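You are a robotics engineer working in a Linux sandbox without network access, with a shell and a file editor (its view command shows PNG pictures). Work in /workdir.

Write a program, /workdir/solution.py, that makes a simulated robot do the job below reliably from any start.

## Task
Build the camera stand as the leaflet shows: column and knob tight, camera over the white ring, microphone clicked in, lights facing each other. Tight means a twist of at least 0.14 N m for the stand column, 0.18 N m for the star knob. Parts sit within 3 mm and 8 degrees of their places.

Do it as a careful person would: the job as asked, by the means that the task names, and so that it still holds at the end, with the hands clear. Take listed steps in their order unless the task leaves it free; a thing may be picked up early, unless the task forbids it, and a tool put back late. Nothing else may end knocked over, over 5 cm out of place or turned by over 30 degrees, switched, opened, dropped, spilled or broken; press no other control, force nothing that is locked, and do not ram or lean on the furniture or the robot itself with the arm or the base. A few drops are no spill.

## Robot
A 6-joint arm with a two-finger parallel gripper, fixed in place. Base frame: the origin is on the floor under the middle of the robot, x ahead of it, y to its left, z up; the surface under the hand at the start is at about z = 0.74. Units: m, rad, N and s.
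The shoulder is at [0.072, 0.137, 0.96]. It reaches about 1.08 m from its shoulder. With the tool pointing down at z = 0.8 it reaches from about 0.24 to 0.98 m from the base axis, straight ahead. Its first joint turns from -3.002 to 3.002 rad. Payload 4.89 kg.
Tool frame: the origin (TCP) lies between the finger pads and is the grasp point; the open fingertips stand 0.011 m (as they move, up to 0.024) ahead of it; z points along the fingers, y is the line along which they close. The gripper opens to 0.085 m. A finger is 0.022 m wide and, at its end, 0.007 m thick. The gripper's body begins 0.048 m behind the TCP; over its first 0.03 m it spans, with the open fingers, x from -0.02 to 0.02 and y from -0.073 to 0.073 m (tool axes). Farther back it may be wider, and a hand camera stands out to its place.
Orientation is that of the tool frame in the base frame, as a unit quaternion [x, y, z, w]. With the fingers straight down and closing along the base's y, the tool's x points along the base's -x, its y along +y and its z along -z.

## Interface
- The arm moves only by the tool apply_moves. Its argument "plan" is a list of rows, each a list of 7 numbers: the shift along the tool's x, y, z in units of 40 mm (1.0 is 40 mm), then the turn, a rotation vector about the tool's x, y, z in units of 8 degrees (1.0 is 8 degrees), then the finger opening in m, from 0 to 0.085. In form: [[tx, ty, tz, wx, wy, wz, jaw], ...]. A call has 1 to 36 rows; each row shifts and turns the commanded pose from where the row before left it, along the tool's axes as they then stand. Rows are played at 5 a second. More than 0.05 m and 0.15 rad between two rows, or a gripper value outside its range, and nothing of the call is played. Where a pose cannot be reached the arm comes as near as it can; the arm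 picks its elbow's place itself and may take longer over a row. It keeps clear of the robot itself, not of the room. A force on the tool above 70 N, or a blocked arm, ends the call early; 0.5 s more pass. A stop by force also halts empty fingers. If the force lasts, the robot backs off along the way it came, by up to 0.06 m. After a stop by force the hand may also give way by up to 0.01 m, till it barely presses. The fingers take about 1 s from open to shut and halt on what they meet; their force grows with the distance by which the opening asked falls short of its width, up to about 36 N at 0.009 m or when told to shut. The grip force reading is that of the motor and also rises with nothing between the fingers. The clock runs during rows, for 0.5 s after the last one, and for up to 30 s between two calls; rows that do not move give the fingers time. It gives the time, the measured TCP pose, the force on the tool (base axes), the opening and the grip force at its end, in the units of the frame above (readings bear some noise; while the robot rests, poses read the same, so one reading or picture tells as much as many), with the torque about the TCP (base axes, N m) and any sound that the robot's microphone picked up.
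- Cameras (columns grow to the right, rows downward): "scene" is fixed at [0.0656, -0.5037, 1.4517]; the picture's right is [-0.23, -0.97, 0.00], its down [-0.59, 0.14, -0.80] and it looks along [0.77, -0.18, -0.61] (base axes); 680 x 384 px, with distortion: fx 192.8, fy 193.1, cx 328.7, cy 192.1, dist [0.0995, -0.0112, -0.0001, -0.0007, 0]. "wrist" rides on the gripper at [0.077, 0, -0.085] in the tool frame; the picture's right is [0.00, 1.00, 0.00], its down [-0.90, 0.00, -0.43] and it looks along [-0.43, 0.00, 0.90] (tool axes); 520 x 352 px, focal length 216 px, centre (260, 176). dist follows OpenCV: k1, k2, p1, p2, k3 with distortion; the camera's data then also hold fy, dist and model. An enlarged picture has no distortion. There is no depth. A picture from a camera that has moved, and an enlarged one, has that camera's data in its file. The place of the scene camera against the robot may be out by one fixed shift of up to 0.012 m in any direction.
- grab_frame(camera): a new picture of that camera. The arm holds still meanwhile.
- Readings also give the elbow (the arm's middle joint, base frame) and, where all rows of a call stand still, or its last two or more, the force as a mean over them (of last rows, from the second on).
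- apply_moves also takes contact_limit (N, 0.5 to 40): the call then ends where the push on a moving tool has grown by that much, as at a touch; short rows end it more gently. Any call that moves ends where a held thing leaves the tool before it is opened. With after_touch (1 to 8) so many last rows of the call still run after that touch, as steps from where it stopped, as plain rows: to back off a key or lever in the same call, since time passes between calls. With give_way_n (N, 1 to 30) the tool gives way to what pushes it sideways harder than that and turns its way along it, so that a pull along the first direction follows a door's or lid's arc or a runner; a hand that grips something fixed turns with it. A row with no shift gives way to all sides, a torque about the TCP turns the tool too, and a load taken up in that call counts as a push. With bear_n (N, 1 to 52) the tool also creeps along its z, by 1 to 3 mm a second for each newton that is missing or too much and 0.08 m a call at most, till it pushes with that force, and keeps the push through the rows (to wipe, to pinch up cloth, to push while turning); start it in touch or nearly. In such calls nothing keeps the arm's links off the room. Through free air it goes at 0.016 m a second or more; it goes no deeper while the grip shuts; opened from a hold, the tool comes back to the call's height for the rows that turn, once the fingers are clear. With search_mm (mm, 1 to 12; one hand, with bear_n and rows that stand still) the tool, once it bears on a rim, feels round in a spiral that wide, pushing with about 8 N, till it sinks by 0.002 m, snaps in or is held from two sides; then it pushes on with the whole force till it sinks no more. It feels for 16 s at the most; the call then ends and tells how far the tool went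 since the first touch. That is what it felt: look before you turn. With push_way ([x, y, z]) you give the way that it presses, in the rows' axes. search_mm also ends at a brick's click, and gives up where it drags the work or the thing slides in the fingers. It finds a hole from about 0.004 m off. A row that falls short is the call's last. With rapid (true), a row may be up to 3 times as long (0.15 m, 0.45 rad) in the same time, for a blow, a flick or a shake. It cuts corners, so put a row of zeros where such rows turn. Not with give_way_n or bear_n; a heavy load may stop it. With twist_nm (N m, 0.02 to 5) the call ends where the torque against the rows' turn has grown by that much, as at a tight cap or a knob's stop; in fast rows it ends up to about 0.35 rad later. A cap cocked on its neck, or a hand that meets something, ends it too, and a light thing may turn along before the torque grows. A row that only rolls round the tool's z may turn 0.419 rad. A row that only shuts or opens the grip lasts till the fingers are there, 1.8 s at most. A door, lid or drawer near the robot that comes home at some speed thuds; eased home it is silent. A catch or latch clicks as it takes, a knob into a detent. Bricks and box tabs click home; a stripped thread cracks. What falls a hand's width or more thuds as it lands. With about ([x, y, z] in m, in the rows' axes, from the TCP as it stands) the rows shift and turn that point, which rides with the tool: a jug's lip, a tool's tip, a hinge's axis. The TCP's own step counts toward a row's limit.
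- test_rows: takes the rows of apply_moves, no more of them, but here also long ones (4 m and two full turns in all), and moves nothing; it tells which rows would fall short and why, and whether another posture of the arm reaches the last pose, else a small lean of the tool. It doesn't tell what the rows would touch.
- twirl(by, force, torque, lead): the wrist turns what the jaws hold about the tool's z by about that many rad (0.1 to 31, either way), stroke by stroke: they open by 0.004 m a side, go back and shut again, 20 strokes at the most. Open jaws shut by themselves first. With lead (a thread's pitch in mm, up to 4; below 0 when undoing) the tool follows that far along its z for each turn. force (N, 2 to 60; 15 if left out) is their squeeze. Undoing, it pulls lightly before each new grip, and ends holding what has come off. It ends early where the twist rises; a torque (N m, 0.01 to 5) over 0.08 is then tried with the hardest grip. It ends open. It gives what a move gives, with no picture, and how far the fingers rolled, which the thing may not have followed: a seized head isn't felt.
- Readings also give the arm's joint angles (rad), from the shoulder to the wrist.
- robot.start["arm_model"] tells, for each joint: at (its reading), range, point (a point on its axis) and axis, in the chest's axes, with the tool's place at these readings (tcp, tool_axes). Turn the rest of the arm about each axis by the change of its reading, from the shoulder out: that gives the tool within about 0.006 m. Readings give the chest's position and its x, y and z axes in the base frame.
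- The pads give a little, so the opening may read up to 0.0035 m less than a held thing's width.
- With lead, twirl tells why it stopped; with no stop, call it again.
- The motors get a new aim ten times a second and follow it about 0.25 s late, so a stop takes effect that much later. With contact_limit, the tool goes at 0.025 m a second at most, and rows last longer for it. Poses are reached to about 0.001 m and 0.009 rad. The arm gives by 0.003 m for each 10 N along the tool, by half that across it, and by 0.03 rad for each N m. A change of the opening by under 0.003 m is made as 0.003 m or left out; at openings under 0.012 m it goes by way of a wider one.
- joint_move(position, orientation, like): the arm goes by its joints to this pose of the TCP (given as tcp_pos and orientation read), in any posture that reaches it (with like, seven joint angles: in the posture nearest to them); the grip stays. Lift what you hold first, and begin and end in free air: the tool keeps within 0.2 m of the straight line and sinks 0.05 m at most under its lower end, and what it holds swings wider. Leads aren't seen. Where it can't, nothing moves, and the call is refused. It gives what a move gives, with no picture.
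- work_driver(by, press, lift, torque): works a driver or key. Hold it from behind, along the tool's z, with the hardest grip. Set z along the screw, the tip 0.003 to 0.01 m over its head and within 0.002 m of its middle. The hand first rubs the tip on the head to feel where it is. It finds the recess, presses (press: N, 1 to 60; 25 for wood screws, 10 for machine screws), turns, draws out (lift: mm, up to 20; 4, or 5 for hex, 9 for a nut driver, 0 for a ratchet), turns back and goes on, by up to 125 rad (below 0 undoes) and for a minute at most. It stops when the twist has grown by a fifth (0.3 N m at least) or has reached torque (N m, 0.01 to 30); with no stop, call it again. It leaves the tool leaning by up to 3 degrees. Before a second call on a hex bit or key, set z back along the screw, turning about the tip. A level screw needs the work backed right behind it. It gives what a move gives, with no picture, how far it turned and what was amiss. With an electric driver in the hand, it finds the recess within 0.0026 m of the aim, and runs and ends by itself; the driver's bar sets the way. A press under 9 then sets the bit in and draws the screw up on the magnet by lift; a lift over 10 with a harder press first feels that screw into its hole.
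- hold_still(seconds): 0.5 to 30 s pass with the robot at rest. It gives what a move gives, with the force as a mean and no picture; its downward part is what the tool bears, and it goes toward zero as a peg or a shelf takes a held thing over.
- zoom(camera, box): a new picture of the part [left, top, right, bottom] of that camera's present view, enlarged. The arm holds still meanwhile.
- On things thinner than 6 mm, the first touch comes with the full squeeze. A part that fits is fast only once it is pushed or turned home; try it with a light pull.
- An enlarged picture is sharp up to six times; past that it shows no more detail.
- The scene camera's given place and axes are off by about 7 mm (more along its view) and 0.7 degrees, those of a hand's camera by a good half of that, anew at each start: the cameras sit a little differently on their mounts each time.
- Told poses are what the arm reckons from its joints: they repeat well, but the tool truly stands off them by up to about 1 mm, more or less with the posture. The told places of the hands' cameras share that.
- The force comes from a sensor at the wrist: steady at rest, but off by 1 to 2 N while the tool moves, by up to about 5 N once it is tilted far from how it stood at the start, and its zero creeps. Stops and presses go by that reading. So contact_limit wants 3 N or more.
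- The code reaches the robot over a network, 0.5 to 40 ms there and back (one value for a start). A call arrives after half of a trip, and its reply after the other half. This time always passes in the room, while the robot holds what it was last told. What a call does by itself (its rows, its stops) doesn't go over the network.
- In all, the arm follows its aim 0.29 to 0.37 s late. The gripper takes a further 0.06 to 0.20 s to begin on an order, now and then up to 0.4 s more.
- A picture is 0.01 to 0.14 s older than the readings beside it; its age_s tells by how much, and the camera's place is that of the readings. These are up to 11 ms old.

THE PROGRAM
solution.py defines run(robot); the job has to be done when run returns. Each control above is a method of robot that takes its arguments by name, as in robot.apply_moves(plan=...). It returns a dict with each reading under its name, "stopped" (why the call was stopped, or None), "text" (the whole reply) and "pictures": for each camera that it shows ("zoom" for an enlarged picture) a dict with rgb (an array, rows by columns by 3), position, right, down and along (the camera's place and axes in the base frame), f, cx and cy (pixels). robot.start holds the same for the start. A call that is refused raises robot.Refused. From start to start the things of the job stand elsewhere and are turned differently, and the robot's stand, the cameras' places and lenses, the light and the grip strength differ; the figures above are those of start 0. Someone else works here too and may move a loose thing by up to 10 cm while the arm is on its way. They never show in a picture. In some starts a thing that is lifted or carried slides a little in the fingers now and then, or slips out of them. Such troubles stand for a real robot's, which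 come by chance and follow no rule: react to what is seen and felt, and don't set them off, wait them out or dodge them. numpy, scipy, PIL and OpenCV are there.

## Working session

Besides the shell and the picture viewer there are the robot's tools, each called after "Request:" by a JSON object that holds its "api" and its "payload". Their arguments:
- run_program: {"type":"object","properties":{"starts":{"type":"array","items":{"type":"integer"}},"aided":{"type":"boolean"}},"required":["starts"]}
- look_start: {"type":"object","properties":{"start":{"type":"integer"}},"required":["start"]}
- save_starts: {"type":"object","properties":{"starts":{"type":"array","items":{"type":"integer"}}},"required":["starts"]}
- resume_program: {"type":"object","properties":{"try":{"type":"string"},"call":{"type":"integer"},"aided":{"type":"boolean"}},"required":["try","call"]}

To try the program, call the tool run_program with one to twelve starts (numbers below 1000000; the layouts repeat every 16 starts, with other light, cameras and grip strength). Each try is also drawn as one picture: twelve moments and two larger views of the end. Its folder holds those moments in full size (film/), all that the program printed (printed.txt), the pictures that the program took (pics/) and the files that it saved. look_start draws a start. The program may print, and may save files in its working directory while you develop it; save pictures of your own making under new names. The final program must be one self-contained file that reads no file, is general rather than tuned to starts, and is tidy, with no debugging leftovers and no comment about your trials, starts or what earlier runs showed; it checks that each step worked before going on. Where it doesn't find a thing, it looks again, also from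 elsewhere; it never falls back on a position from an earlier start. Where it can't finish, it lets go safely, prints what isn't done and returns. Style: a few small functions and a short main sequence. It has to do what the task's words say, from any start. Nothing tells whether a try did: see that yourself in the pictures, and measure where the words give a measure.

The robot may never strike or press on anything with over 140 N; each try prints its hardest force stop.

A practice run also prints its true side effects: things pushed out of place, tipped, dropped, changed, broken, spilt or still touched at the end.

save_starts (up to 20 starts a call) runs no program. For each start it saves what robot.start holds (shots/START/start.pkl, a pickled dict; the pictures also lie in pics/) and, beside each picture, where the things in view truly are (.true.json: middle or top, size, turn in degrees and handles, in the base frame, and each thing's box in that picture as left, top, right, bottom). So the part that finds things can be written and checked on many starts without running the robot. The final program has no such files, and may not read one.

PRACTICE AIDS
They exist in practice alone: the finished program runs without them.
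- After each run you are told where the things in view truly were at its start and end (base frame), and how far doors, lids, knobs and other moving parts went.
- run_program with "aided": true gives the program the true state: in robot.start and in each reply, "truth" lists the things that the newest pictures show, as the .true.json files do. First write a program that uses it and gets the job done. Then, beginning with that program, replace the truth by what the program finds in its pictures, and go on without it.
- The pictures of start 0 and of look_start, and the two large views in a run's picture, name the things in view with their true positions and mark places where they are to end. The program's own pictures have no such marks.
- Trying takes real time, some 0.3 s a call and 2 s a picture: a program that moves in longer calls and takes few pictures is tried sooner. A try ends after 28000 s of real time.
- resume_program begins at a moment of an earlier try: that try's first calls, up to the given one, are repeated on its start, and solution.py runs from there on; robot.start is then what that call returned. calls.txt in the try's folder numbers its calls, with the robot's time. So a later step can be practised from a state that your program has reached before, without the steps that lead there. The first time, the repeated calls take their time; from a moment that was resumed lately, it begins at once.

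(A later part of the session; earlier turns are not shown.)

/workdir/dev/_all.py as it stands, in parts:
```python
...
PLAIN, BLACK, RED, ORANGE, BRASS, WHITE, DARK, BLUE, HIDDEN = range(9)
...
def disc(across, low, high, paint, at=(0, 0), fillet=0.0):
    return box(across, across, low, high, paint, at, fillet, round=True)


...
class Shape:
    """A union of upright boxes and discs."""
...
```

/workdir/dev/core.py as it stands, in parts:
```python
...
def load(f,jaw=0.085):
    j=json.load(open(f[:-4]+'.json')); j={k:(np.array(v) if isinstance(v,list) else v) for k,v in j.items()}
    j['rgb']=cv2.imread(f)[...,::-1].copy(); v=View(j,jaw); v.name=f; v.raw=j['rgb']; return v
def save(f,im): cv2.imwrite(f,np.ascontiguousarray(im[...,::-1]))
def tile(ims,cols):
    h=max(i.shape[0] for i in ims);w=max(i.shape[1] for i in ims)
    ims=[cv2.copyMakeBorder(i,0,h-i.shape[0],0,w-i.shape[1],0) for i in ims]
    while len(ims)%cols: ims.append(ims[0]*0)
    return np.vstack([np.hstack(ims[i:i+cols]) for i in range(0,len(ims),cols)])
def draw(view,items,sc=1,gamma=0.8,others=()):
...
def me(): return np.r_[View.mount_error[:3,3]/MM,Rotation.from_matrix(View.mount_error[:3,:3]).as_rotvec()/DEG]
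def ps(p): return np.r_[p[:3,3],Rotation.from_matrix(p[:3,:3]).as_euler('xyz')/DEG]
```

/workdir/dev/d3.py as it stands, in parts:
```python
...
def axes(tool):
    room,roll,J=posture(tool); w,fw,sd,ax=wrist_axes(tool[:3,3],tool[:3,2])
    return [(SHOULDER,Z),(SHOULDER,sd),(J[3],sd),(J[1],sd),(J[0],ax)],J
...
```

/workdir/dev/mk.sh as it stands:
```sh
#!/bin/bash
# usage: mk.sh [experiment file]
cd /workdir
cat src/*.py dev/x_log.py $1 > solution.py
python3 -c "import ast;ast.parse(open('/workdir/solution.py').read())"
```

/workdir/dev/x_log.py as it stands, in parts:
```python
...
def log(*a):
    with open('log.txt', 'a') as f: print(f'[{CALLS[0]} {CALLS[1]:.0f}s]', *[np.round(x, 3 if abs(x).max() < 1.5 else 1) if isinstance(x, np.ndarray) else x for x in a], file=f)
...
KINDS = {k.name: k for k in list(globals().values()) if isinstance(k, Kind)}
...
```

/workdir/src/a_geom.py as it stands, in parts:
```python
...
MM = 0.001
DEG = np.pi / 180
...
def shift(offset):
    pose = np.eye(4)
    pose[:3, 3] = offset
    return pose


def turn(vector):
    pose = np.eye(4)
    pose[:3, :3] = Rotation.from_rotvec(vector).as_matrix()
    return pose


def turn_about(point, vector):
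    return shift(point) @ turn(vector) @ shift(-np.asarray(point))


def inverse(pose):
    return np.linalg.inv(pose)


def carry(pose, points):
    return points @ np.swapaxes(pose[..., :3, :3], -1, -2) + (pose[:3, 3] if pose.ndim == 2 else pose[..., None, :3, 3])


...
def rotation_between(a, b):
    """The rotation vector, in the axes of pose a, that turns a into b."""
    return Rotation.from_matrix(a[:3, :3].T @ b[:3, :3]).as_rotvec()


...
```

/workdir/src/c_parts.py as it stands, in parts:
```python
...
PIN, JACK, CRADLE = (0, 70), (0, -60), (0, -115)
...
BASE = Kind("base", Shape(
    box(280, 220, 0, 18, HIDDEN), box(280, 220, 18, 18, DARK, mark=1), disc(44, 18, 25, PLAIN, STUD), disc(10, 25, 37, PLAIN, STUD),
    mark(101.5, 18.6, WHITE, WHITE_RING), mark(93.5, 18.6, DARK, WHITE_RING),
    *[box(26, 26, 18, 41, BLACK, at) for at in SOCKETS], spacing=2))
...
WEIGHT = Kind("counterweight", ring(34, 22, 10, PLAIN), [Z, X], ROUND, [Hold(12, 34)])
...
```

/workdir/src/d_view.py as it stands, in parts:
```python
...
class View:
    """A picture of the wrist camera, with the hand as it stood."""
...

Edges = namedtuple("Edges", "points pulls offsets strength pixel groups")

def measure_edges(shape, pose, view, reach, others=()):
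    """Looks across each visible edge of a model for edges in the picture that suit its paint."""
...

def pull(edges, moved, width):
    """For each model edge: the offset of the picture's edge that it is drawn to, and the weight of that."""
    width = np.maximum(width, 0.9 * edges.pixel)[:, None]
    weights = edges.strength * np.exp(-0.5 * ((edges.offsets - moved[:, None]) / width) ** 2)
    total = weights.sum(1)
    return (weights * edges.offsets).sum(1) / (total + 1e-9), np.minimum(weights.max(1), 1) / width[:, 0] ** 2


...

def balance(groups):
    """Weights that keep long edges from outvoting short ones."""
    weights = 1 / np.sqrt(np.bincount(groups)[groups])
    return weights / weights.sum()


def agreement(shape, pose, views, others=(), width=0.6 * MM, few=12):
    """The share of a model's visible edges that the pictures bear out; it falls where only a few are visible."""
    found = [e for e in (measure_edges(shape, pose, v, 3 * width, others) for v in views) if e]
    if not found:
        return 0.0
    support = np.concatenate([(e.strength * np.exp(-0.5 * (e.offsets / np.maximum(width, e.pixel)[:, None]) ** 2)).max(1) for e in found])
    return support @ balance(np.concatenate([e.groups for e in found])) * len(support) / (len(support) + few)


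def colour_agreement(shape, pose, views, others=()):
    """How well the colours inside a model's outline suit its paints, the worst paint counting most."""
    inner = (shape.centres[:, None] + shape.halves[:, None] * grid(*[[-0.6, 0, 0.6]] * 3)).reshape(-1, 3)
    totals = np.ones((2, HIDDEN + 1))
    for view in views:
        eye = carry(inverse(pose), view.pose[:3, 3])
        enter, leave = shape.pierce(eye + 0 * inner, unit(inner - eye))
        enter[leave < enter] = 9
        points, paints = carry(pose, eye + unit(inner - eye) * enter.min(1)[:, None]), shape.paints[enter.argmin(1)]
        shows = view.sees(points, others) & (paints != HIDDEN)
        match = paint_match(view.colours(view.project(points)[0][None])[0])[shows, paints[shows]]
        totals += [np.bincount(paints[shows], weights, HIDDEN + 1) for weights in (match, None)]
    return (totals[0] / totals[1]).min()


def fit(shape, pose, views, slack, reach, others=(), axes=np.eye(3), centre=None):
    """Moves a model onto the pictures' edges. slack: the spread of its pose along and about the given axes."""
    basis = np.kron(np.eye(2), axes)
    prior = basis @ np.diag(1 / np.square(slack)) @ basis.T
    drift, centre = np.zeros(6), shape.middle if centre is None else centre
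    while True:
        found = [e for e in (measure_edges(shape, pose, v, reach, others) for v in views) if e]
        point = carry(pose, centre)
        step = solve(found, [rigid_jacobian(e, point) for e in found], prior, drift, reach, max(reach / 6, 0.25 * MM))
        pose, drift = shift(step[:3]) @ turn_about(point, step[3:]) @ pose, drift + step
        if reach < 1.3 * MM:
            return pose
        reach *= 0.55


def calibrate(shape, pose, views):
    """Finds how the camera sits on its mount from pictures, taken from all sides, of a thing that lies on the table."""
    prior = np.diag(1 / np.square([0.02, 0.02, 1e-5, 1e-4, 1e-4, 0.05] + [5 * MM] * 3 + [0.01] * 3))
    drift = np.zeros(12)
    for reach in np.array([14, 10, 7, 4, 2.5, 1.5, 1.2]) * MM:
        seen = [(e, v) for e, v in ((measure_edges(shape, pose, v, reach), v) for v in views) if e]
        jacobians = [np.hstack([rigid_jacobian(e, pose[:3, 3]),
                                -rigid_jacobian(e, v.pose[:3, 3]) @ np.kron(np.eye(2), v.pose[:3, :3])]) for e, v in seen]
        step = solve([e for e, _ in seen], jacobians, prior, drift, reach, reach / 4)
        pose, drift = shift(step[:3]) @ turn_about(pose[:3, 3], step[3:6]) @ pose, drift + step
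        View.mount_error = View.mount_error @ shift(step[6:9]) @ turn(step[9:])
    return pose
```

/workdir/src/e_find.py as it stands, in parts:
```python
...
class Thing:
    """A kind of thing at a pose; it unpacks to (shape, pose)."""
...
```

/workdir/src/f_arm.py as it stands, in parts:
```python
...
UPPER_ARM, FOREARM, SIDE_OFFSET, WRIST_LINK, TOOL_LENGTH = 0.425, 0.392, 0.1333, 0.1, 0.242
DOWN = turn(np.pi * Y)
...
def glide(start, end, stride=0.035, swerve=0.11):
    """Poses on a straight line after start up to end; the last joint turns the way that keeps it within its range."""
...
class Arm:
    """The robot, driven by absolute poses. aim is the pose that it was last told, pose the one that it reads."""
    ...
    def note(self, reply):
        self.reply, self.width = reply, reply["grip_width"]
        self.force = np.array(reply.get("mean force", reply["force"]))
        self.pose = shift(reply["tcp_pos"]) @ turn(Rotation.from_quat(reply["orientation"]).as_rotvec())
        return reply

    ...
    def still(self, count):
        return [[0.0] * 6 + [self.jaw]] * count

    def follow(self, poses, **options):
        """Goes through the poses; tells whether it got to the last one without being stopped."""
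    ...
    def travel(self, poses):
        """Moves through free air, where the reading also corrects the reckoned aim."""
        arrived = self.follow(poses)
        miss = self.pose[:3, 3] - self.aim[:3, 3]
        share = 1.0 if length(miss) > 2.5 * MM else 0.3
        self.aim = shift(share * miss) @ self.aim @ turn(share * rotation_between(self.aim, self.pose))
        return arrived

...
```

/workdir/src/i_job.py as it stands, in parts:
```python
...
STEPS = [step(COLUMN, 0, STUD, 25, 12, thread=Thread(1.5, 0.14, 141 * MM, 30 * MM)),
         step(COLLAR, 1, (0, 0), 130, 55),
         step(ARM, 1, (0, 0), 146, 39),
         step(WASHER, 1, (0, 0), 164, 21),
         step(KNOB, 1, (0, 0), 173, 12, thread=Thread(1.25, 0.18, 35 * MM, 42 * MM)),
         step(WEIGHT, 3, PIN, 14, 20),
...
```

```bash
cd /workdir; cp -r src src_v1; python3 - <<'E'
import re
p='src/d_view.py'; s=open(p).read()
old=s[s.index('def pull('):s.index('def agreement(')]
new='''def balance(groups):
    """Weights that keep long edges from outvoting short ones."""
    weights = 1 / np.sqrt(np.bincount(groups)[groups])
    return weights / weights.sum()


def pull(edges, moved, width):
    """For each model edge: the offset of the picture's edge that it is drawn to, and the weight of that."""
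    width = np.maximum(width, 0.9 * edges.pixel)[:, None]
    weights = edges.strength * np.exp(-0.5 * ((edges.offsets - moved[:, None]) / width) ** 2)
    precision = SAMPLES * balance(edges.groups) / np.maximum(EDGE_ERROR, 0.9 * edges.pixel) ** 2
    return (weights * edges.offsets).sum(1) / (weights.sum(1) + 1e-9), weights.max(1) * precision


def solve(found, jacobians, slack, drift, reach):
    """Annealed least squares over the edges of several views, with a prior that undoes the drift so far."""
    step, prior = np.zeros(len(slack)), np.diag(1 / np.square(slack))
    for width in np.geomspace(reach * 0.6, max(reach / 5, EDGE_ERROR), 7):
        matrix, vector = prior.copy(), -prior @ drift
        for edges, jacobian in zip(found, jacobians):
            offsets, weights = pull(edges, jacobian @ step, width)
            matrix += jacobian.T @ (jacobian * weights[:, None])
            vector += jacobian.T @ (weights * offsets)
        step = np.linalg.solve(matrix, vector)
    return step


def rigid_jacobian(edges, centre, axes=np.eye(3)):
    """How the edges move with a shift along and a turn about axes through the centre."""
    return np.hstack([edges.pulls @ axes, np.cross(edges.points - centre, edges.pulls) @ axes])


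'''
s=s.replace(old,new)
s=s.replace('''Edges = namedtuple(''','''SAMPLES, EDGE_ERROR = 16, 0.25 * MM
Edges = namedtuple(''')
old=s[s.index('def fit('):]
new='''def fit(shape, pose, views, slack, reach, others=(), axes=np.eye(3), centre=None):
    """Moves a model onto the pictures' edges. slack: the spread of its pose along and about the given axes.

    The outline may also look a little too wide or narrow all round, which must not be taken for nearness.
    """
    drift, centre = np.zeros(7), shape.middle if centre is None else centre
    while True:
        found = [e for e in (measure_edges(shape, pose, v, reach, others) for v in views) if e]
        point = carry(pose, centre)
        jacobians = [np.column_stack([rigid_jacobian(e, point, axes), np.ones(len(e.points))]) for e in found]
        step = solve(found, jacobians, [*slack, 0.15 * MM], drift, reach)
        pose = shift(axes @ step[:3]) @ turn_about(point, axes @ step[3:6]) @ pose
        drift[:6] += step[:6]
        if reach < 1.3 * MM:
            return pose
        reach *= 0.55


def calibrate(shape, pose, views):
    """Finds how the camera sits on its mount from pictures, taken from all sides, of a thing that lies on the table."""
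    slack, drift = [0.02, 0.02, 1e-5, 1e-4, 1e-4, 0.05] + [8 * MM] * 3 + [0.015] * 3, np.zeros(12)
    for reach in np.array([14, 10, 7, 4, 2.5, 1.5, 1.2]) * MM:
        seen = [(e, v.pose) for e, v in ((measure_edges(shape, pose, v, reach), v) for v in views) if e]
        jacobians = [np.hstack([rigid_jacobian(e, pose[:3, 3]), -rigid_jacobian(e, eye[:3, 3], eye[:3, :3])]) for e, eye in seen]
        step = solve([e for e, _ in seen], jacobians, slack, drift, reach)
        pose, drift = shift(step[:3]) @ turn_about(pose[:3, 3], step[3:6]) @ pose, drift + step
        View.mount_error = View.mount_error @ shift(step[6:9]) @ turn(step[9:])
    return pose


'''
s=s.replace(old,new)
open(p,'w').write(s)
E
cat > dev/g1.py <<'E'
from core import *
R='/workdir/runs/019_start18/'
d=pickle.load(open(R+'state_6.pkl','rb')); built=[Thing(KINDS[n],p) for n,p in d['built']]
V=[load(R+f'pics/{k:03d}_zoom.png') for k in (8,10,14,17,19,22)]
fs=sorted(glob.glob(R+'pics/*zoom.png'))
V=[load(f) for f in fs[2:8]]
View.mount_error=d['mount']; print('old',me())
View.mount_error=np.eye(4); p=calibrate(BASE.shape,built[0].pose,V[:4]); p=calibrate(BASE.shape,p,V); print('new',me(),ps(p),ps(built[0].pose))
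for m in (d['mount'],View.mount_error):
    View.mount_error=m
    vs=[load(R+f'pics/{k}_zoom.png',.0333) for k in (288,290,292,293)]
    arm=built[3]; st=STEPS[5]; mouth=carry(st.seat,st.depth*Z)
    wp=shift((st.depth+.02)*Z)@arm.pose@st.seat; gp=inverse(wp)@vs[2].tool
    for v in vs: v.held=[Thing(WEIGHT,v.tool@inverse(gp))]
    pose=fit(*arm,vs[:3],[2*MM,2*MM,.5*MM,.002,.002,.01],4*MM,[b for b in built if b is not arm],centre=mouth)
    print('pin',carry(pose,mouth)/MM, ps(pose))
    PINS=Shape(disc(8,14,34,PLAIN,PIN))
    print('pin alone',carry(fit(PINS,pose,vs[:3],[2*MM,2*MM,.5*MM,.002,.002,.01],2*MM,centre=mouth),mouth)/MM)
    vs[3].held=[]
    for sl in ([.7*MM,.5*MM,.7*MM,.01,.02,.01],[3*MM,.5*MM,3*MM,.01,.1,.01]):
        w=fit(WEIGHT.shape,wp,vs[3:],sl,3*MM,(),vs[3].tool[:3,:3]); print('weight',wp[:3,3]/MM,w[:3,3]/MM,w[:3,2],agreement(WEIGHT.shape,w,vs[3:],width=.4*MM))
save('/workdir/pics/o.png',tile([draw(v,[(arm.shape,pose)],1.4) for v in vs[:3]]+[draw(vs[3],[(WEIGHT.shape,w)],1.4)],2))
E
cd dev; python3 g1.py
```

```text
old [  4.8754   0.3237 -10.3222   0.2148  -0.3891  -0.1743]
new [  4.7463  -0.3516 -11.0527   0.0882  -0.3485  -0.2572] [  0.623   -0.1936   0.74    -0.0006  -0.0001 -86.8416] [  0.6231  -0.1937   0.74    -0.0007  -0.0001 -86.9082]
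pin [ 762.3307 -187.5681  945.2437] [  0.6924  -0.191    0.9112   0.0199  -0.0299 -87.1836]
pin alone [ 762.3535 -187.5107  944.78  ]
weight [ 762.906  -186.4941  965.0052] [ 763.1225 -187.6382  965.1182] [ 0.0086 -0.0003  1.    ] 0.5753585893676225
weight [ 762.906  -186.4941  965.0052] [ 763.3866 -187.6473  964.8648] [ 0.0145 -0.0001  0.9999] 0.5833035384244001
pin [ 761.7399 -187.6925  945.4232] [  0.6918  -0.1912   0.9114   0.0203  -0.0267 -87.1017]
pin alone [ 761.7084 -187.6231  945.0944]
weight [ 762.906  -186.4941  965.0052] [ 762.8547 -187.6991  965.0867] [ 0.0092 -0.0005  1.    ] 0.5903055715017823
weight [ 762.906  -186.4941  965.0052] [ 762.7395 -187.6908  965.1335] [ 0.0134 -0.0005  0.9999] 0.5901981948464249
```

View /workdir/pics/o.png

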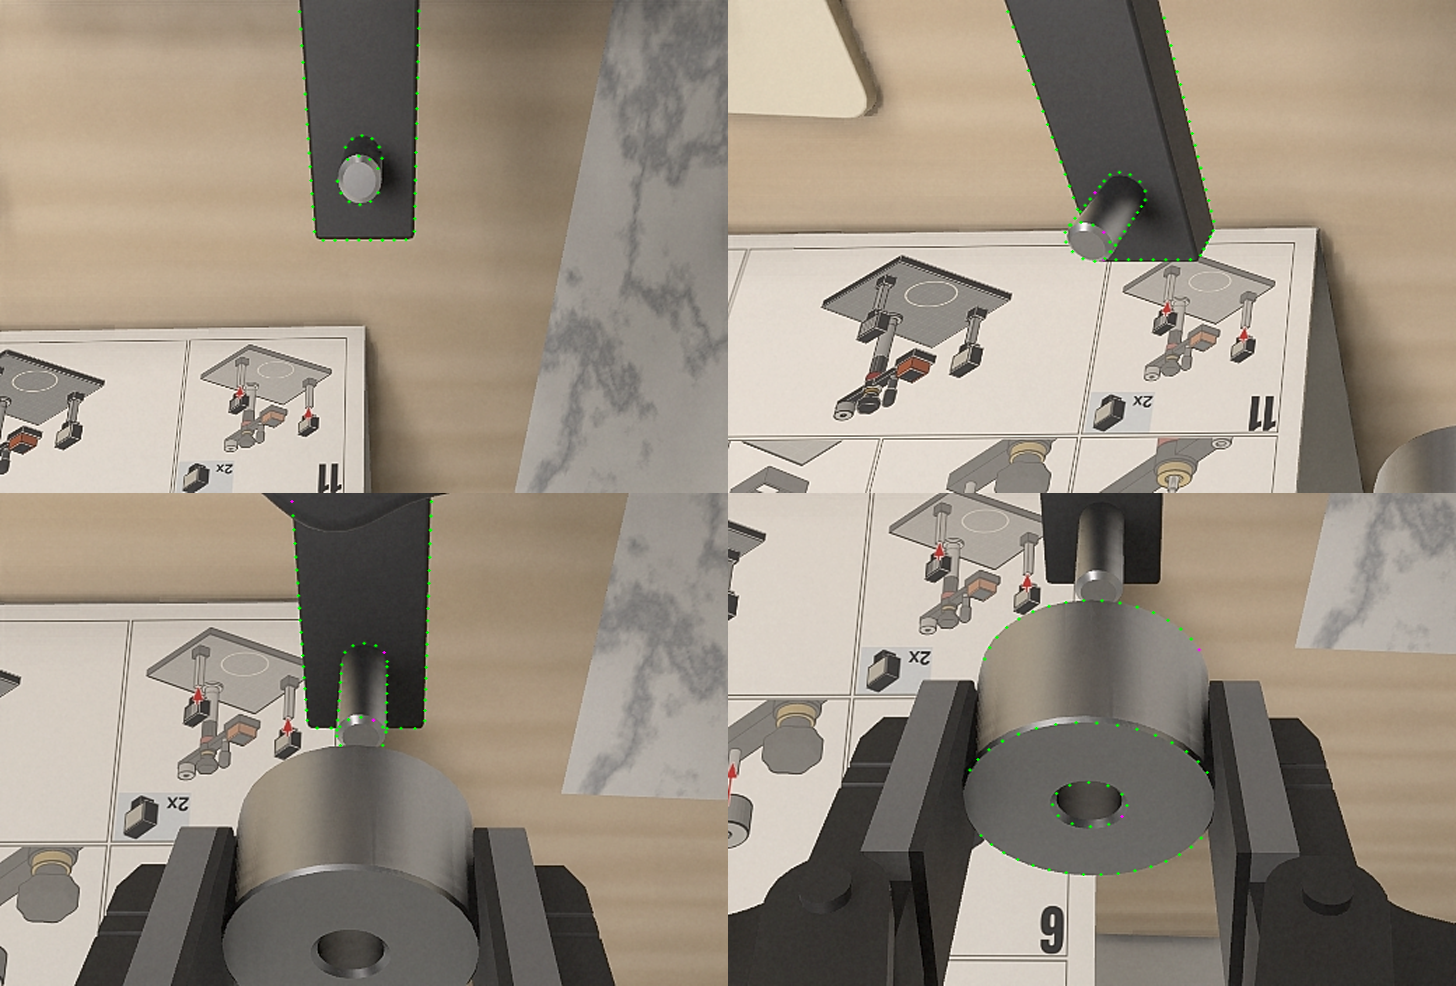

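```bash
cd /workdir; ls runs/020_start18/pics | head -12; cat > dev/g2.py <<'E'
from core import *
R='/workdir/runs/019_start18/'
d=pickle.load(open(R+'state_6.pkl','rb')); built=[Thing(KINDS[n],p) for n,p in d['built']]
View.mount_error=d['mount']
vs=[load(R+f'pics/{k}_zoom.png',.0333) for k in (288,290,292,293)]
arm=built[3]; st=STEPS[5]; mouth=carry(st.seat,st.depth*Z)
wp=shift((st.depth+.02)*Z)@arm.pose@st.seat; gp=inverse(wp)@vs[2].tool
for v in vs: v.held=[Thing(WEIGHT,v.tool@inverse(gp))]
pose=fit(*arm,vs[:3],[2*MM,2*MM,.5*MM,.002,.002,.01],4*MM,[b for b in built if b is not arm],centre=mouth)
vs[3].held=[]
w=fit(WEIGHT.shape,wp,vs[3:],[.7*MM,.5*MM,.7*MM,.01,.02,.01],3*MM,(),vs[3].tool[:3,:3]); gp=inverse(w)@vs[3].tool
print('pin',carry(pose,mouth)/MM,'tool',ps(vs[3].tool))
fs=sorted(glob.glob('/workdir/runs/020_start18/pics/*wrist.png'))
for f in sorted(glob.glob(R+'pics/29[3-6]*wrist.png'))+fs[:6]:
    v=load(f,.0333); w0=v.tool@inverse(gp)
    w=fit(WEIGHT.shape,w0,[v],[.7*MM,.5*MM,.7*MM,.01,.02,.01],2*MM,(),v.tool[:3,:3]); v.held=[Thing(WEIGHT,w)]
    p=fit(arm.shape,pose,[v],[.3*MM,2*MM,.3*MM,.002,.002,.01],2*MM,[b for b in built if b is not arm],centre=mouth)
    print(f[-30:],ps(v.tool),'w0',w0[:3,3]/MM,'w',w[:3,3]/MM,'pin',carry(p,mouth)/MM)
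E
cd dev; python3 g2.py
```

```text
296_wrist.json
296_wrist.png
297_wrist.json
297_wrist.png
301_wrist.json
301_wrist.png
305_wrist.json
305_wrist.png
309_wrist.json
309_wrist.png
313_wrist.json
313_wrist.png
pin [ 762.3307 -187.5681  945.2437] tool [   0.758    -0.1879    0.9961 -179.6347   14.9141 -177.233 ]
020_start18/pics/296_wrist.png [   0.757    -0.1889    0.981  -179.7288   15.4184 -177.2427] w0 [ 762.3253 -188.5266  950.1094] w [ 762.3014 -188.5736  950.0214] pin [ 762.2956 -187.6757  945.228 ]
020_start18/pics/297_wrist.png [   0.757    -0.1889    0.981  -179.7288   15.4184 -177.2427] w0 [ 762.3253 -188.5266  950.1094] w [ 762.3016 -188.5693  950.0126] pin [ 762.2885 -187.6742  945.2242]
020_start18/pics/301_wrist.png [   0.7578   -0.188     0.981  -179.8381   15.7113 -177.238 ] w0 [ 763.2817 -187.5757  950.1302] w [ 763.2722 -187.6177  950.014 ] pin [ 762.3303 -187.4667  945.2477]
020_start18/pics/305_wrist.png [   0.7553   -0.1884    0.9814 -179.7838   15.2123 -177.2049] w0 [ 760.5864 -188.0649  950.4438] w [ 760.7559 -188.0509  950.4487] pin [ 762.3234 -187.5386  945.2517]
020_start18/pics/309_wrist.png [   0.7588   -0.1874    0.9798 -179.6495   15.4652 -177.2011] w0 [ 764.2045 -187.1089  948.8931] w [ 764.2866 -187.1384  948.9348] pin [ 762.3711 -187.5834  945.2185]
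020_start18/pics/313_wrist.png [   0.7565   -0.1903    0.9807 -179.6551   15.4631 -177.1909] w0 [ 761.8998 -189.9797  949.7894] w [ 761.9391 -189.9903  949.8229] pin [ 762.3097 -187.705   945.2425]
```

```bash
cd /workdir; cat > dev/e9.py <<'E'
def run(robot):
    arm=Arm(robot); goal=shift([.75,-.19,1.0])@DOWN
    arm.follow(glide(arm.aim,goal))
    def say(tag): log(tag,(arm.aim-goal)[:3,3]/MM,'miss',((arm.pose-arm.aim)[:3,3]/MM).round(2).tolist(),(rotation_between(arm.aim,arm.pose)/DEG).round(2).tolist(),arm.reply['joint angles'] if 'joint angles' in arm.reply else '')
    say('start')
    arm.note(robot.apply_moves(plan=arm.still(10))); say('wait')
    for ax in (Y,X):
        for d in [.4]*6+[-.4]*7:
            arm.follow([shift(d*MM*ax)@arm.aim]); say('step')
    for d in (-3,-3,-3,-3,-10,22,-20,20):
        arm.follow([shift(d*MM*Z)@arm.aim]); say('z')
    for d in (20,-20,5,-5,2,-2):
        arm.follow([shift(d*MM*Y)@arm.aim]); say('y')
E
dev/mk.sh dev/e9.py
```

```text
(no output)
```

Request:
{"api": "run_program", "payload": {"starts": [18]}}

```text
start 18: the program ran to its end; ended at 55 s after 42 calls; force stops 0; side effects: none; picture: runs/021_start18/film.png
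truly, at the start (base frame, m): camera stand base middle [0.622, -0.193, 0.76], turned -87.0 degrees; stop collar middle [0.589, 0.04, 0.756], turned 8.0 degrees; camera arm middle [0.665, -0.56, 0.765], turned -90.0 degrees; brass washer middle [0.688, 0.245, 0.751], turned 91.0 degrees; counterweight middle [0.632, -0.631, 0.756], turned 94.0 degrees; cube camera middle [0.703, -0.474, 0.77], turned 120.0 degrees; lamp post middle [0.778, 0.19, 0.798], turned -90.0 degrees; film light middle [0.676, 0.126, 0.776], turned 58.0 degrees; lamp post middle [0.778, 0.13, 0.798], turned -90.0 degrees; film light middle [0.71, 0.042, 0.776], turned 82.0 degrees; stand column middle [0.61, 0.098, 0.763], turned 117.0 degrees; star knob middle [0.563, -0.442, 0.763], turned 61.0 degrees; microphone middle [0.798, -0.506, 0.759], turned 33.0 degrees; cream parts board middle [0.663, -0.49, 0.75], turned -90.0 degrees
truly, at the end (base frame, m): camera stand base middle [0.622, -0.193, 0.76], turned -87.0 degrees; stop collar middle [0.589, 0.04, 0.756], turned 8.0 degrees; camera arm middle [0.665, -0.56, 0.765], turned -90.0 degrees; brass washer middle [0.688, 0.245, 0.751], turned 91.0 degrees; counterweight middle [0.632, -0.631, 0.756], turned 94.0 degrees; cube camera middle [0.703, -0.474, 0.77], turned 120.0 degrees; lamp post middle [0.778, 0.19, 0.798], turned -90.0 degrees; film light middle [0.676, 0.126, 0.776], turned 58.0 degrees; lamp post middle [0.778, 0.13, 0.798], turned -90.0 degrees; film light middle [0.71, 0.042, 0.776], turned 82.0 degrees; stand column middle [0.61, 0.098, 0.763], turned 117.0 degrees; star knob middle [0.563, -0.442, 0.763], turned 61.0 degrees; microphone middle [0.798, -0.506, 0.759], turned 33.0 degrees; camera stand leaflet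 middle [0.978, -0.393, 0.873], turned -87.0 degrees; cream parts board middle [0.663, -0.49, 0.75], turned -90.0 degrees; white parts board middle [0.663, 0.11, 0.754], turned -90.0 degrees
```

```bash
cd /workdir; cat runs/021*/log.txt | cut -c8-
```

```text
start [0. 0. 0.] miss [0.0, 0.8, 0.4] [-0.23, 0.0, -0.0] [-0.457, 0.543, 0.0, 1.237, 1.778, 1.567, -0.457]
wait [0. 0. 0.] miss [0.0, 0.6, 0.5] [-0.23, 0.0, -0.0] [-0.457, 0.543, 0.0, 1.237, 1.778, 1.567, -0.457]
step [0.  0.4 0. ] miss [0.0, 0.2, 0.5] [-0.23, 0.0, -0.0] [-0.457, 0.543, 0.0, 1.237, 1.778, 1.567, -0.457]
step [0.  0.8 0. ] miss [0.0, -0.2, 0.5] [-0.23, 0.0, -0.0] [-0.457, 0.543, 0.0, 1.237, 1.778, 1.567, -0.457]
step [0.  1.2 0. ] miss [-0.3, 0.3, 0.5] [-0.23, 0.0, -0.0] [-0.457, 0.541, 0.0, 1.239, 1.778, 1.567, -0.456]
step [0.  1.6 0. ] miss [-0.3, -0.1, 0.5] [-0.23, 0.0, -0.0] [-0.457, 0.541, 0.0, 1.239, 1.778, 1.567, -0.456]
step [0. 2. 0.] miss [-0.3, -0.5, 0.5] [-0.23, 0.0, -0.0] [-0.457, 0.541, 0.0, 1.239, 1.778, 1.567, -0.456]
step [0.  2.4 0. ] miss [0.7, 0.3, 0.5] [-0.23, 0.0, -0.0] [-0.454, 0.543, 0.0, 1.237, 1.778, 1.567, -0.454]
step [0. 2. 0.] miss [0.7, 0.7, 0.5] [-0.23, 0.0, -0.0] [-0.454, 0.543, 0.0, 1.237, 1.778, 1.567, -0.454]
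step [0.  1.6 0. ] miss [-0.3, -0.1, 0.6] [-0.23, 0.0, -0.0] [-0.457, 0.541, 0.0, 1.239, 1.778, 1.567, -0.456]
step [0.  1.2 0. ] miss [-0.3, 0.3, 0.6] [-0.23, 0.0, -0.0] [-0.457, 0.541, 0.0, 1.239, 1.778, 1.567, -0.456]
step [0.  0.8 0. ] miss [-0.1, -0.2, 0.6] [-0.23, 0.0, -0.0] [-0.457, 0.543, 0.0, 1.237, 1.778, 1.567, -0.457]
step [0.  0.4 0. ] miss [-0.1, 0.2, 0.6] [-0.23, 0.0, -0.0] [-0.457, 0.543, 0.0, 1.237, 1.778, 1.567, -0.457]
step [0. 0. 0.] miss [-0.1, 0.6, 0.6] [-0.23, 0.0, -0.0] [-0.457, 0.543, 0.0, 1.237, 1.778, 1.567, -0.457]
step [ 0.  -0.4  0. ] miss [0.3, 0.0, 0.6] [-0.23, 0.0, -0.0] [-0.459, 0.545, 0.0, 1.236, 1.777, 1.567, -0.459]
step [ 0.4 -0.4  0. ] miss [-0.1, 0.0, 0.6] [-0.23, 0.0, -0.0] [-0.459, 0.543, 0.0, 1.236, 1.777, 1.567, -0.459]
step [ 0.8 -0.4  0. ] miss [0.3, 0.2, 0.8] [-0.23, 0.0, -0.0] [-0.457, 0.546, 0.0, 1.232, 1.777, 1.567, -0.457]
step [ 1.2 -0.4  0. ] miss [-0.1, 0.2, 0.8] [-0.23, 0.0, -0.0] [-0.457, 0.546, 0.0, 1.232, 1.777, 1.567, -0.457]
step [ 1.6 -0.4  0. ] miss [-0.5, 0.2, 0.8] [-0.23, 0.0, -0.0] [-0.457, 0.546, 0.0, 1.232, 1.777, 1.567, -0.457]
step [ 2.  -0.4  0. ] miss [0.2, 0.5, 0.7] [-0.23, 0.0, -0.0] [-0.457, 0.548, 0.0, 1.229, 1.775, 1.567, -0.457]
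step [ 2.4 -0.4  0. ] miss [-0.2, 0.5, 0.8] [-0.23, 0.0, -0.0] [-0.457, 0.548, 0.0, 1.229, 1.775, 1.567, -0.457]
step [ 2.  -0.4  0. ] miss [0.2, 0.5, 0.8] [-0.23, 0.0, -0.0] [-0.457, 0.548, 0.0, 1.229, 1.775, 1.567, -0.457]
step [ 1.6 -0.4  0. ] miss [0.6, 0.5, 0.7] [-0.23, 0.0, -0.0] [-0.457, 0.548, 0.0, 1.229, 1.775, 1.567, -0.457]
step [ 1.2 -0.4  0. ] miss [-0.1, 0.1, 0.6] [-0.23, 0.0, -0.0] [-0.457, 0.546, 0.0, 1.232, 1.777, 1.567, -0.457]
step [ 0.8 -0.4  0. ] miss [0.3, 0.2, 0.6] [-0.23, 0.0, -0.0] [-0.457, 0.546, 0.0, 1.232, 1.777, 1.567, -0.457]
step [ 0.4 -0.4  0. ] miss [0.0, 0.1, 0.8] [-0.23, 0.0, -0.0] [-0.459, 0.543, 0.0, 1.236, 1.777, 1.567, -0.459]
step [ 0.  -0.4  0. ] miss [0.4, 0.1, 0.8] [-0.23, 0.0, -0.0] [-0.459, 0.545, 0.0, 1.234, 1.777, 1.567, -0.459]
step [-0.4 -0.4  0. ] miss [0.8, 0.1, 0.8] [-0.23, 0.0, -0.0] [-0.459, 0.545, 0.0, 1.234, 1.777, 1.567, -0.459]
z [-0.4 -0.4 -3. ] miss [0.4, 0.1, 0.7] [-0.23, 0.0, -0.0] [-0.459, 0.545, 0.0, 1.241, 1.784, 1.567, -0.459]
z [-0.4 -0.4 -6. ] miss [0.6, 0.1, 0.3] [-0.23, 0.0, -0.0] [-0.459, 0.546, 0.0, 1.246, 1.791, 1.567, -0.459]
z [-0.4 -0.4 -9. ] miss [0.6, 0.0, 0.5] [-0.23, 0.0, -0.0] [-0.459, 0.548, 0.0, 1.251, 1.798, 1.567, -0.459]
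z [ -0.4  -0.4 -12. ] miss [0.3, 0.0, 0.6] [-0.23, 0.0, -0.0] [-0.459, 0.55, 0.0, 1.257, 1.805, 1.567, -0.459]
z [ -0.4  -0.4 -22. ] miss [0.5, 0.0, 0.6] [-0.23, 0.0, -0.0] [-0.459, 0.557, 0.0, 1.272, 1.827, 1.567, -0.459]
z [-0.4 -0.4  0. ] miss [-0.2, -0.3, 0.5] [-0.23, 0.0, -0.0] [-0.459, 0.541, 0.0, 1.239, 1.778, 1.567, -0.459]
z [ -0.4  -0.4 -20. ] miss [0.3, 0.1, 0.6] [-0.23, 0.0, -0.0] [-0.459, 0.555, 0.0, 1.269, 1.822, 1.567, -0.459]
z [-0.4 -0.4  0. ] miss [0.2, 0.1, 0.7] [-0.23, 0.0, -0.0] [-0.459, 0.543, 0.0, 1.236, 1.778, 1.567, -0.459]
y [-0.4 19.6  0. ] miss [-0.3, 0.5, 0.6] [-0.23, 0.0, -0.0] [-0.433, 0.529, 0.0, 1.258, 1.787, 1.567, -0.433]
y [-0.4 -0.4  0. ] miss [-0.3, 0.4, 0.5] [-0.23, 0.0, -0.0] [-0.459, 0.541, 0.0, 1.239, 1.778, 1.567, -0.459]
y [-0.4  4.6  0. ] miss [0.0, -0.2, 0.7] [-0.23, 0.0, -0.0] [-0.452, 0.539, 0.0, 1.243, 1.78, 1.567, -0.452]
y [-0.4 -0.4  0. ] miss [0.1, -0.2, 0.6] [-0.23, 0.0, -0.0] [-0.459, 0.543, 0.0, 1.236, 1.778, 1.567, -0.459]
y [-0.4  1.6  0. ] miss [-0.1, 0.2, 0.7] [-0.23, 0.0, -0.0] [-0.457, 0.541, 0.0, 1.241, 1.778, 1.567, -0.456]
y [-0.4 -0.4  0. ] miss [0.1, 0.1, 0.5] [-0.23, 0.0, -0.0] [-0.459, 0.543, 0.0, 1.236, 1.778, 1.567, -0.459]
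```

```bash
cd /workdir; cat > dev/e9.py <<'E'
def run(robot):
    arm=Arm(robot); rng=np.random.default_rng(0)
    for k in range(14):
        goal=shift([.68,-.1,.95]+rng.uniform(-1,1,3)*[.12,.15,.05])@turn(rng.uniform(-1,1)*Z)@DOWN@turn([0,0,0,15,-15,60,-30][k%7]*DEG*Y)
        arm.travel(glide(arm.aim,shift(.05*Z)@goal)); arm.travel([shift([.03,0.02,.05])@goal]);arm.travel([shift(.02*Z)@goal]); arm.travel([goal])
        miss=lambda:((arm.pose-goal)[:2,3]/MM).round(1).tolist()
        out=[miss()]
        for i in range(3):
            m=(arm.pose-goal)[:3,3]*[1,1,0]; z=arm.aim[:3,2]
            arm.follow([turn_about(arm.aim[:3,3]-TOOL_LENGTH*z,np.cross(m,z)/TOOL_LENGTH)@arm.aim]); out.append(miss())
        out.append('down')
        for d in (3,3,4,10):
            arm.follow([shift(-d*MM*Z)@arm.aim]); out.append(miss())
        log(*out,(rotation_between(goal,arm.pose)/DEG).round(1))
E
dev/mk.sh dev/e9.py
```

```text
(no output)
```

Request:
{"api": "run_program", "payload": {"starts": [18], "aided": true}}

```text
start 18: the program ran to its end; ended at 220 s after 154 calls; force stops 0; side effects: none; picture: runs/022_start18/film.png
truly, at the start (base frame, m): camera stand base middle [0.622, -0.193, 0.76], turned -87.0 degrees; stop collar middle [0.589, 0.04, 0.756], turned 8.0 degrees; camera arm middle [0.665, -0.56, 0.765], turned -90.0 degrees; brass washer middle [0.688, 0.245, 0.751], turned 91.0 degrees; counterweight middle [0.632, -0.631, 0.756], turned 94.0 degrees; cube camera middle [0.703, -0.474, 0.77], turned 120.0 degrees; lamp post middle [0.778, 0.19, 0.798], turned -90.0 degrees; film light middle [0.676, 0.126, 0.776], turned 58.0 degrees; lamp post middle [0.778, 0.13, 0.798], turned -90.0 degrees; film light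 middle [0.71, 0.042, 0.776], turned 82.0 degrees; stand column middle [0.61, 0.098, 0.763], turned 117.0 degrees; star knob middle [0.563, -0.442, 0.763], turned 61.0 degrees; microphone middle [0.798, -0.506, 0.759], turned 33.0 degrees; cream parts board middle [0.663, -0.49, 0.75], turned -90.0 degrees
truly, at the end (base frame, m): camera stand base middle [0.622, -0.193, 0.76], turned -87.0 degrees; stop collar middle [0.589, 0.04, 0.756], turned 8.0 degrees; camera arm middle [0.665, -0.56, 0.765], turned -90.0 degrees; brass washer middle [0.688, 0.245, 0.751], turned 91.0 degrees; counterweight middle [0.632, -0.631, 0.756], turned 94.0 degrees; cube camera middle [0.703, -0.474, 0.77], turned 120.0 degrees; lamp post middle [0.778, 0.19, 0.798], turned -90.0 degrees; film light middle [0.676, 0.126, 0.776], turned 58.0 degrees; lamp post middle [0.778, 0.13, 0.798], turned -90.0 degrees; film light middle [0.71, 0.042, 0.776], turned 82.0 degrees; stand column middle [0.61, 0.098, 0.763], turned 117.0 degrees; star knob middle [0.563, -0.442, 0.763], turned 61.0 degrees; microphone middle [0.798, -0.506, 0.759], turned 33.0 degrees; camera stand leaflet middle [0.978, -0.393, 0.873], turned -87.0 degrees; cream parts board middle [0.663, -0.49, 0.75], turned -90.0 degrees; white parts board middle [0.663, 0.11, 0.754], turned -90.0 degrees
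```

```bash
cd /workdir; cat runs/022*/log.txt | cut -c8-
```

```text
[0.3, -0.1] [0.3, -0.1] [-0.9, 0.8] [0.2, -0.1] down [0.3, -0.1] [0.2, -0.2] [0.3, -0.1] [0.4, -0.2] [-0.1  0.1 -0.2]
[0.0, 0.2] [0.0, 0.2] [0.0, 0.2] [0.0, 0.2] down [0.0, 0.3] [0.1, 0.2] [0.0, 0.2] [0.3, 0.1] [-0.1  0.2 -0.1]
[-0.2, 0.6] [0.0, -0.3] [0.0, -0.3] [0.0, -0.3] down [0.1, 0.5] [0.0, 0.6] [-0.1, 0.7] [-0.2, 0.6] [-0.  -0.3 -0. ]
[-0.6, -0.5] [0.2, 0.8] [0.6, -0.4] [-0.4, -0.5] down [-0.2, -0.3] [-0.3, -0.5] [-0.4, -0.6] [-0.4, 0.5] [ 0.1 -0.1  0. ]
[0.0, -0.0] [-0.1, -0.0] [0.0, -0.0] [-0.1, -0.0] down [-0.2, -0.0] [-0.2, 0.1] [-0.1, -0.2] [0.1, -0.1] [ 0.  -0.1  0.2]
[0.2, -0.1] [0.3, -0.1] [0.2, -0.1] [0.3, -0.1] down [0.4, -0.3] [0.4, -0.3] [0.4, -0.2] [0.3, -0.1] [ 0.2 -0.  -0.2]
[0.4, -0.6] [0.1, 0.7] [0.2, -0.5] [-1.0, 0.4] down [-1.1, 0.3] [-0.9, 0.2] [-0.8, 0.4] [-0.9, 0.1] [-0.1 -0.1 -0. ]
[-0.2, 0.1] [-0.1, 0.1] [-0.1, 0.1] [-0.1, 0.1] down [0.9, 0.4] [0.8, 0.3] [1.0, 0.3] [0.6, 0.3] [0.  0.  0.2]
[-0.3, 0.2] [1.0, -0.5] [-0.3, 0.4] [-0.3, 0.4] down [-0.5, 0.2] [-0.3, -0.0] [-0.1, 0.1] [-0.2, 0.2] [-0.1 -0.1 -0.1]
[-0.1, -0.5] [0.6, 0.8] [-0.2, -0.3] [-0.2, -0.3] down [-0.3, -0.2] [-0.0, -0.5] [-0.2, -0.4] [-0.3, -0.3] [-0.3 -0.3  0.1]
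[0.2, 0.4] [0.4, -0.7] [-1.1, 0.4] [0.5, -0.6] down [0.4, -0.7] [0.3, -0.6] [0.4, -0.5] [0.3, -0.4] [-0.1 -0.1 -0. ]
[-0.4, 0.4] [0.8, -0.7] [-0.3, 0.2] [-0.2, 0.2] down [-0.4, 0.3] [-0.4, 0.3] [-0.4, 0.3] [-0.2, 0.1] [-0.   0.1 -0.1]
[-0.2, 0.2] [-0.2, 0.2] [0.1, -0.8] [-0.4, 0.2] down [-0.2, 0.2] [-0.1, 0.1] [-0.5, 0.4] [-0.2, 0.2] [ 0.1 -0.1  0. ]
[-0.1, -0.2] [-0.1, -0.2] [-0.1, -0.2] [-0.1, -0.2] down [-0.1, 0.0] [-0.6, 0.9] [-0.3, 0.8] [-0.2, 0.6] [ 0.2 -0.   0.1]
```

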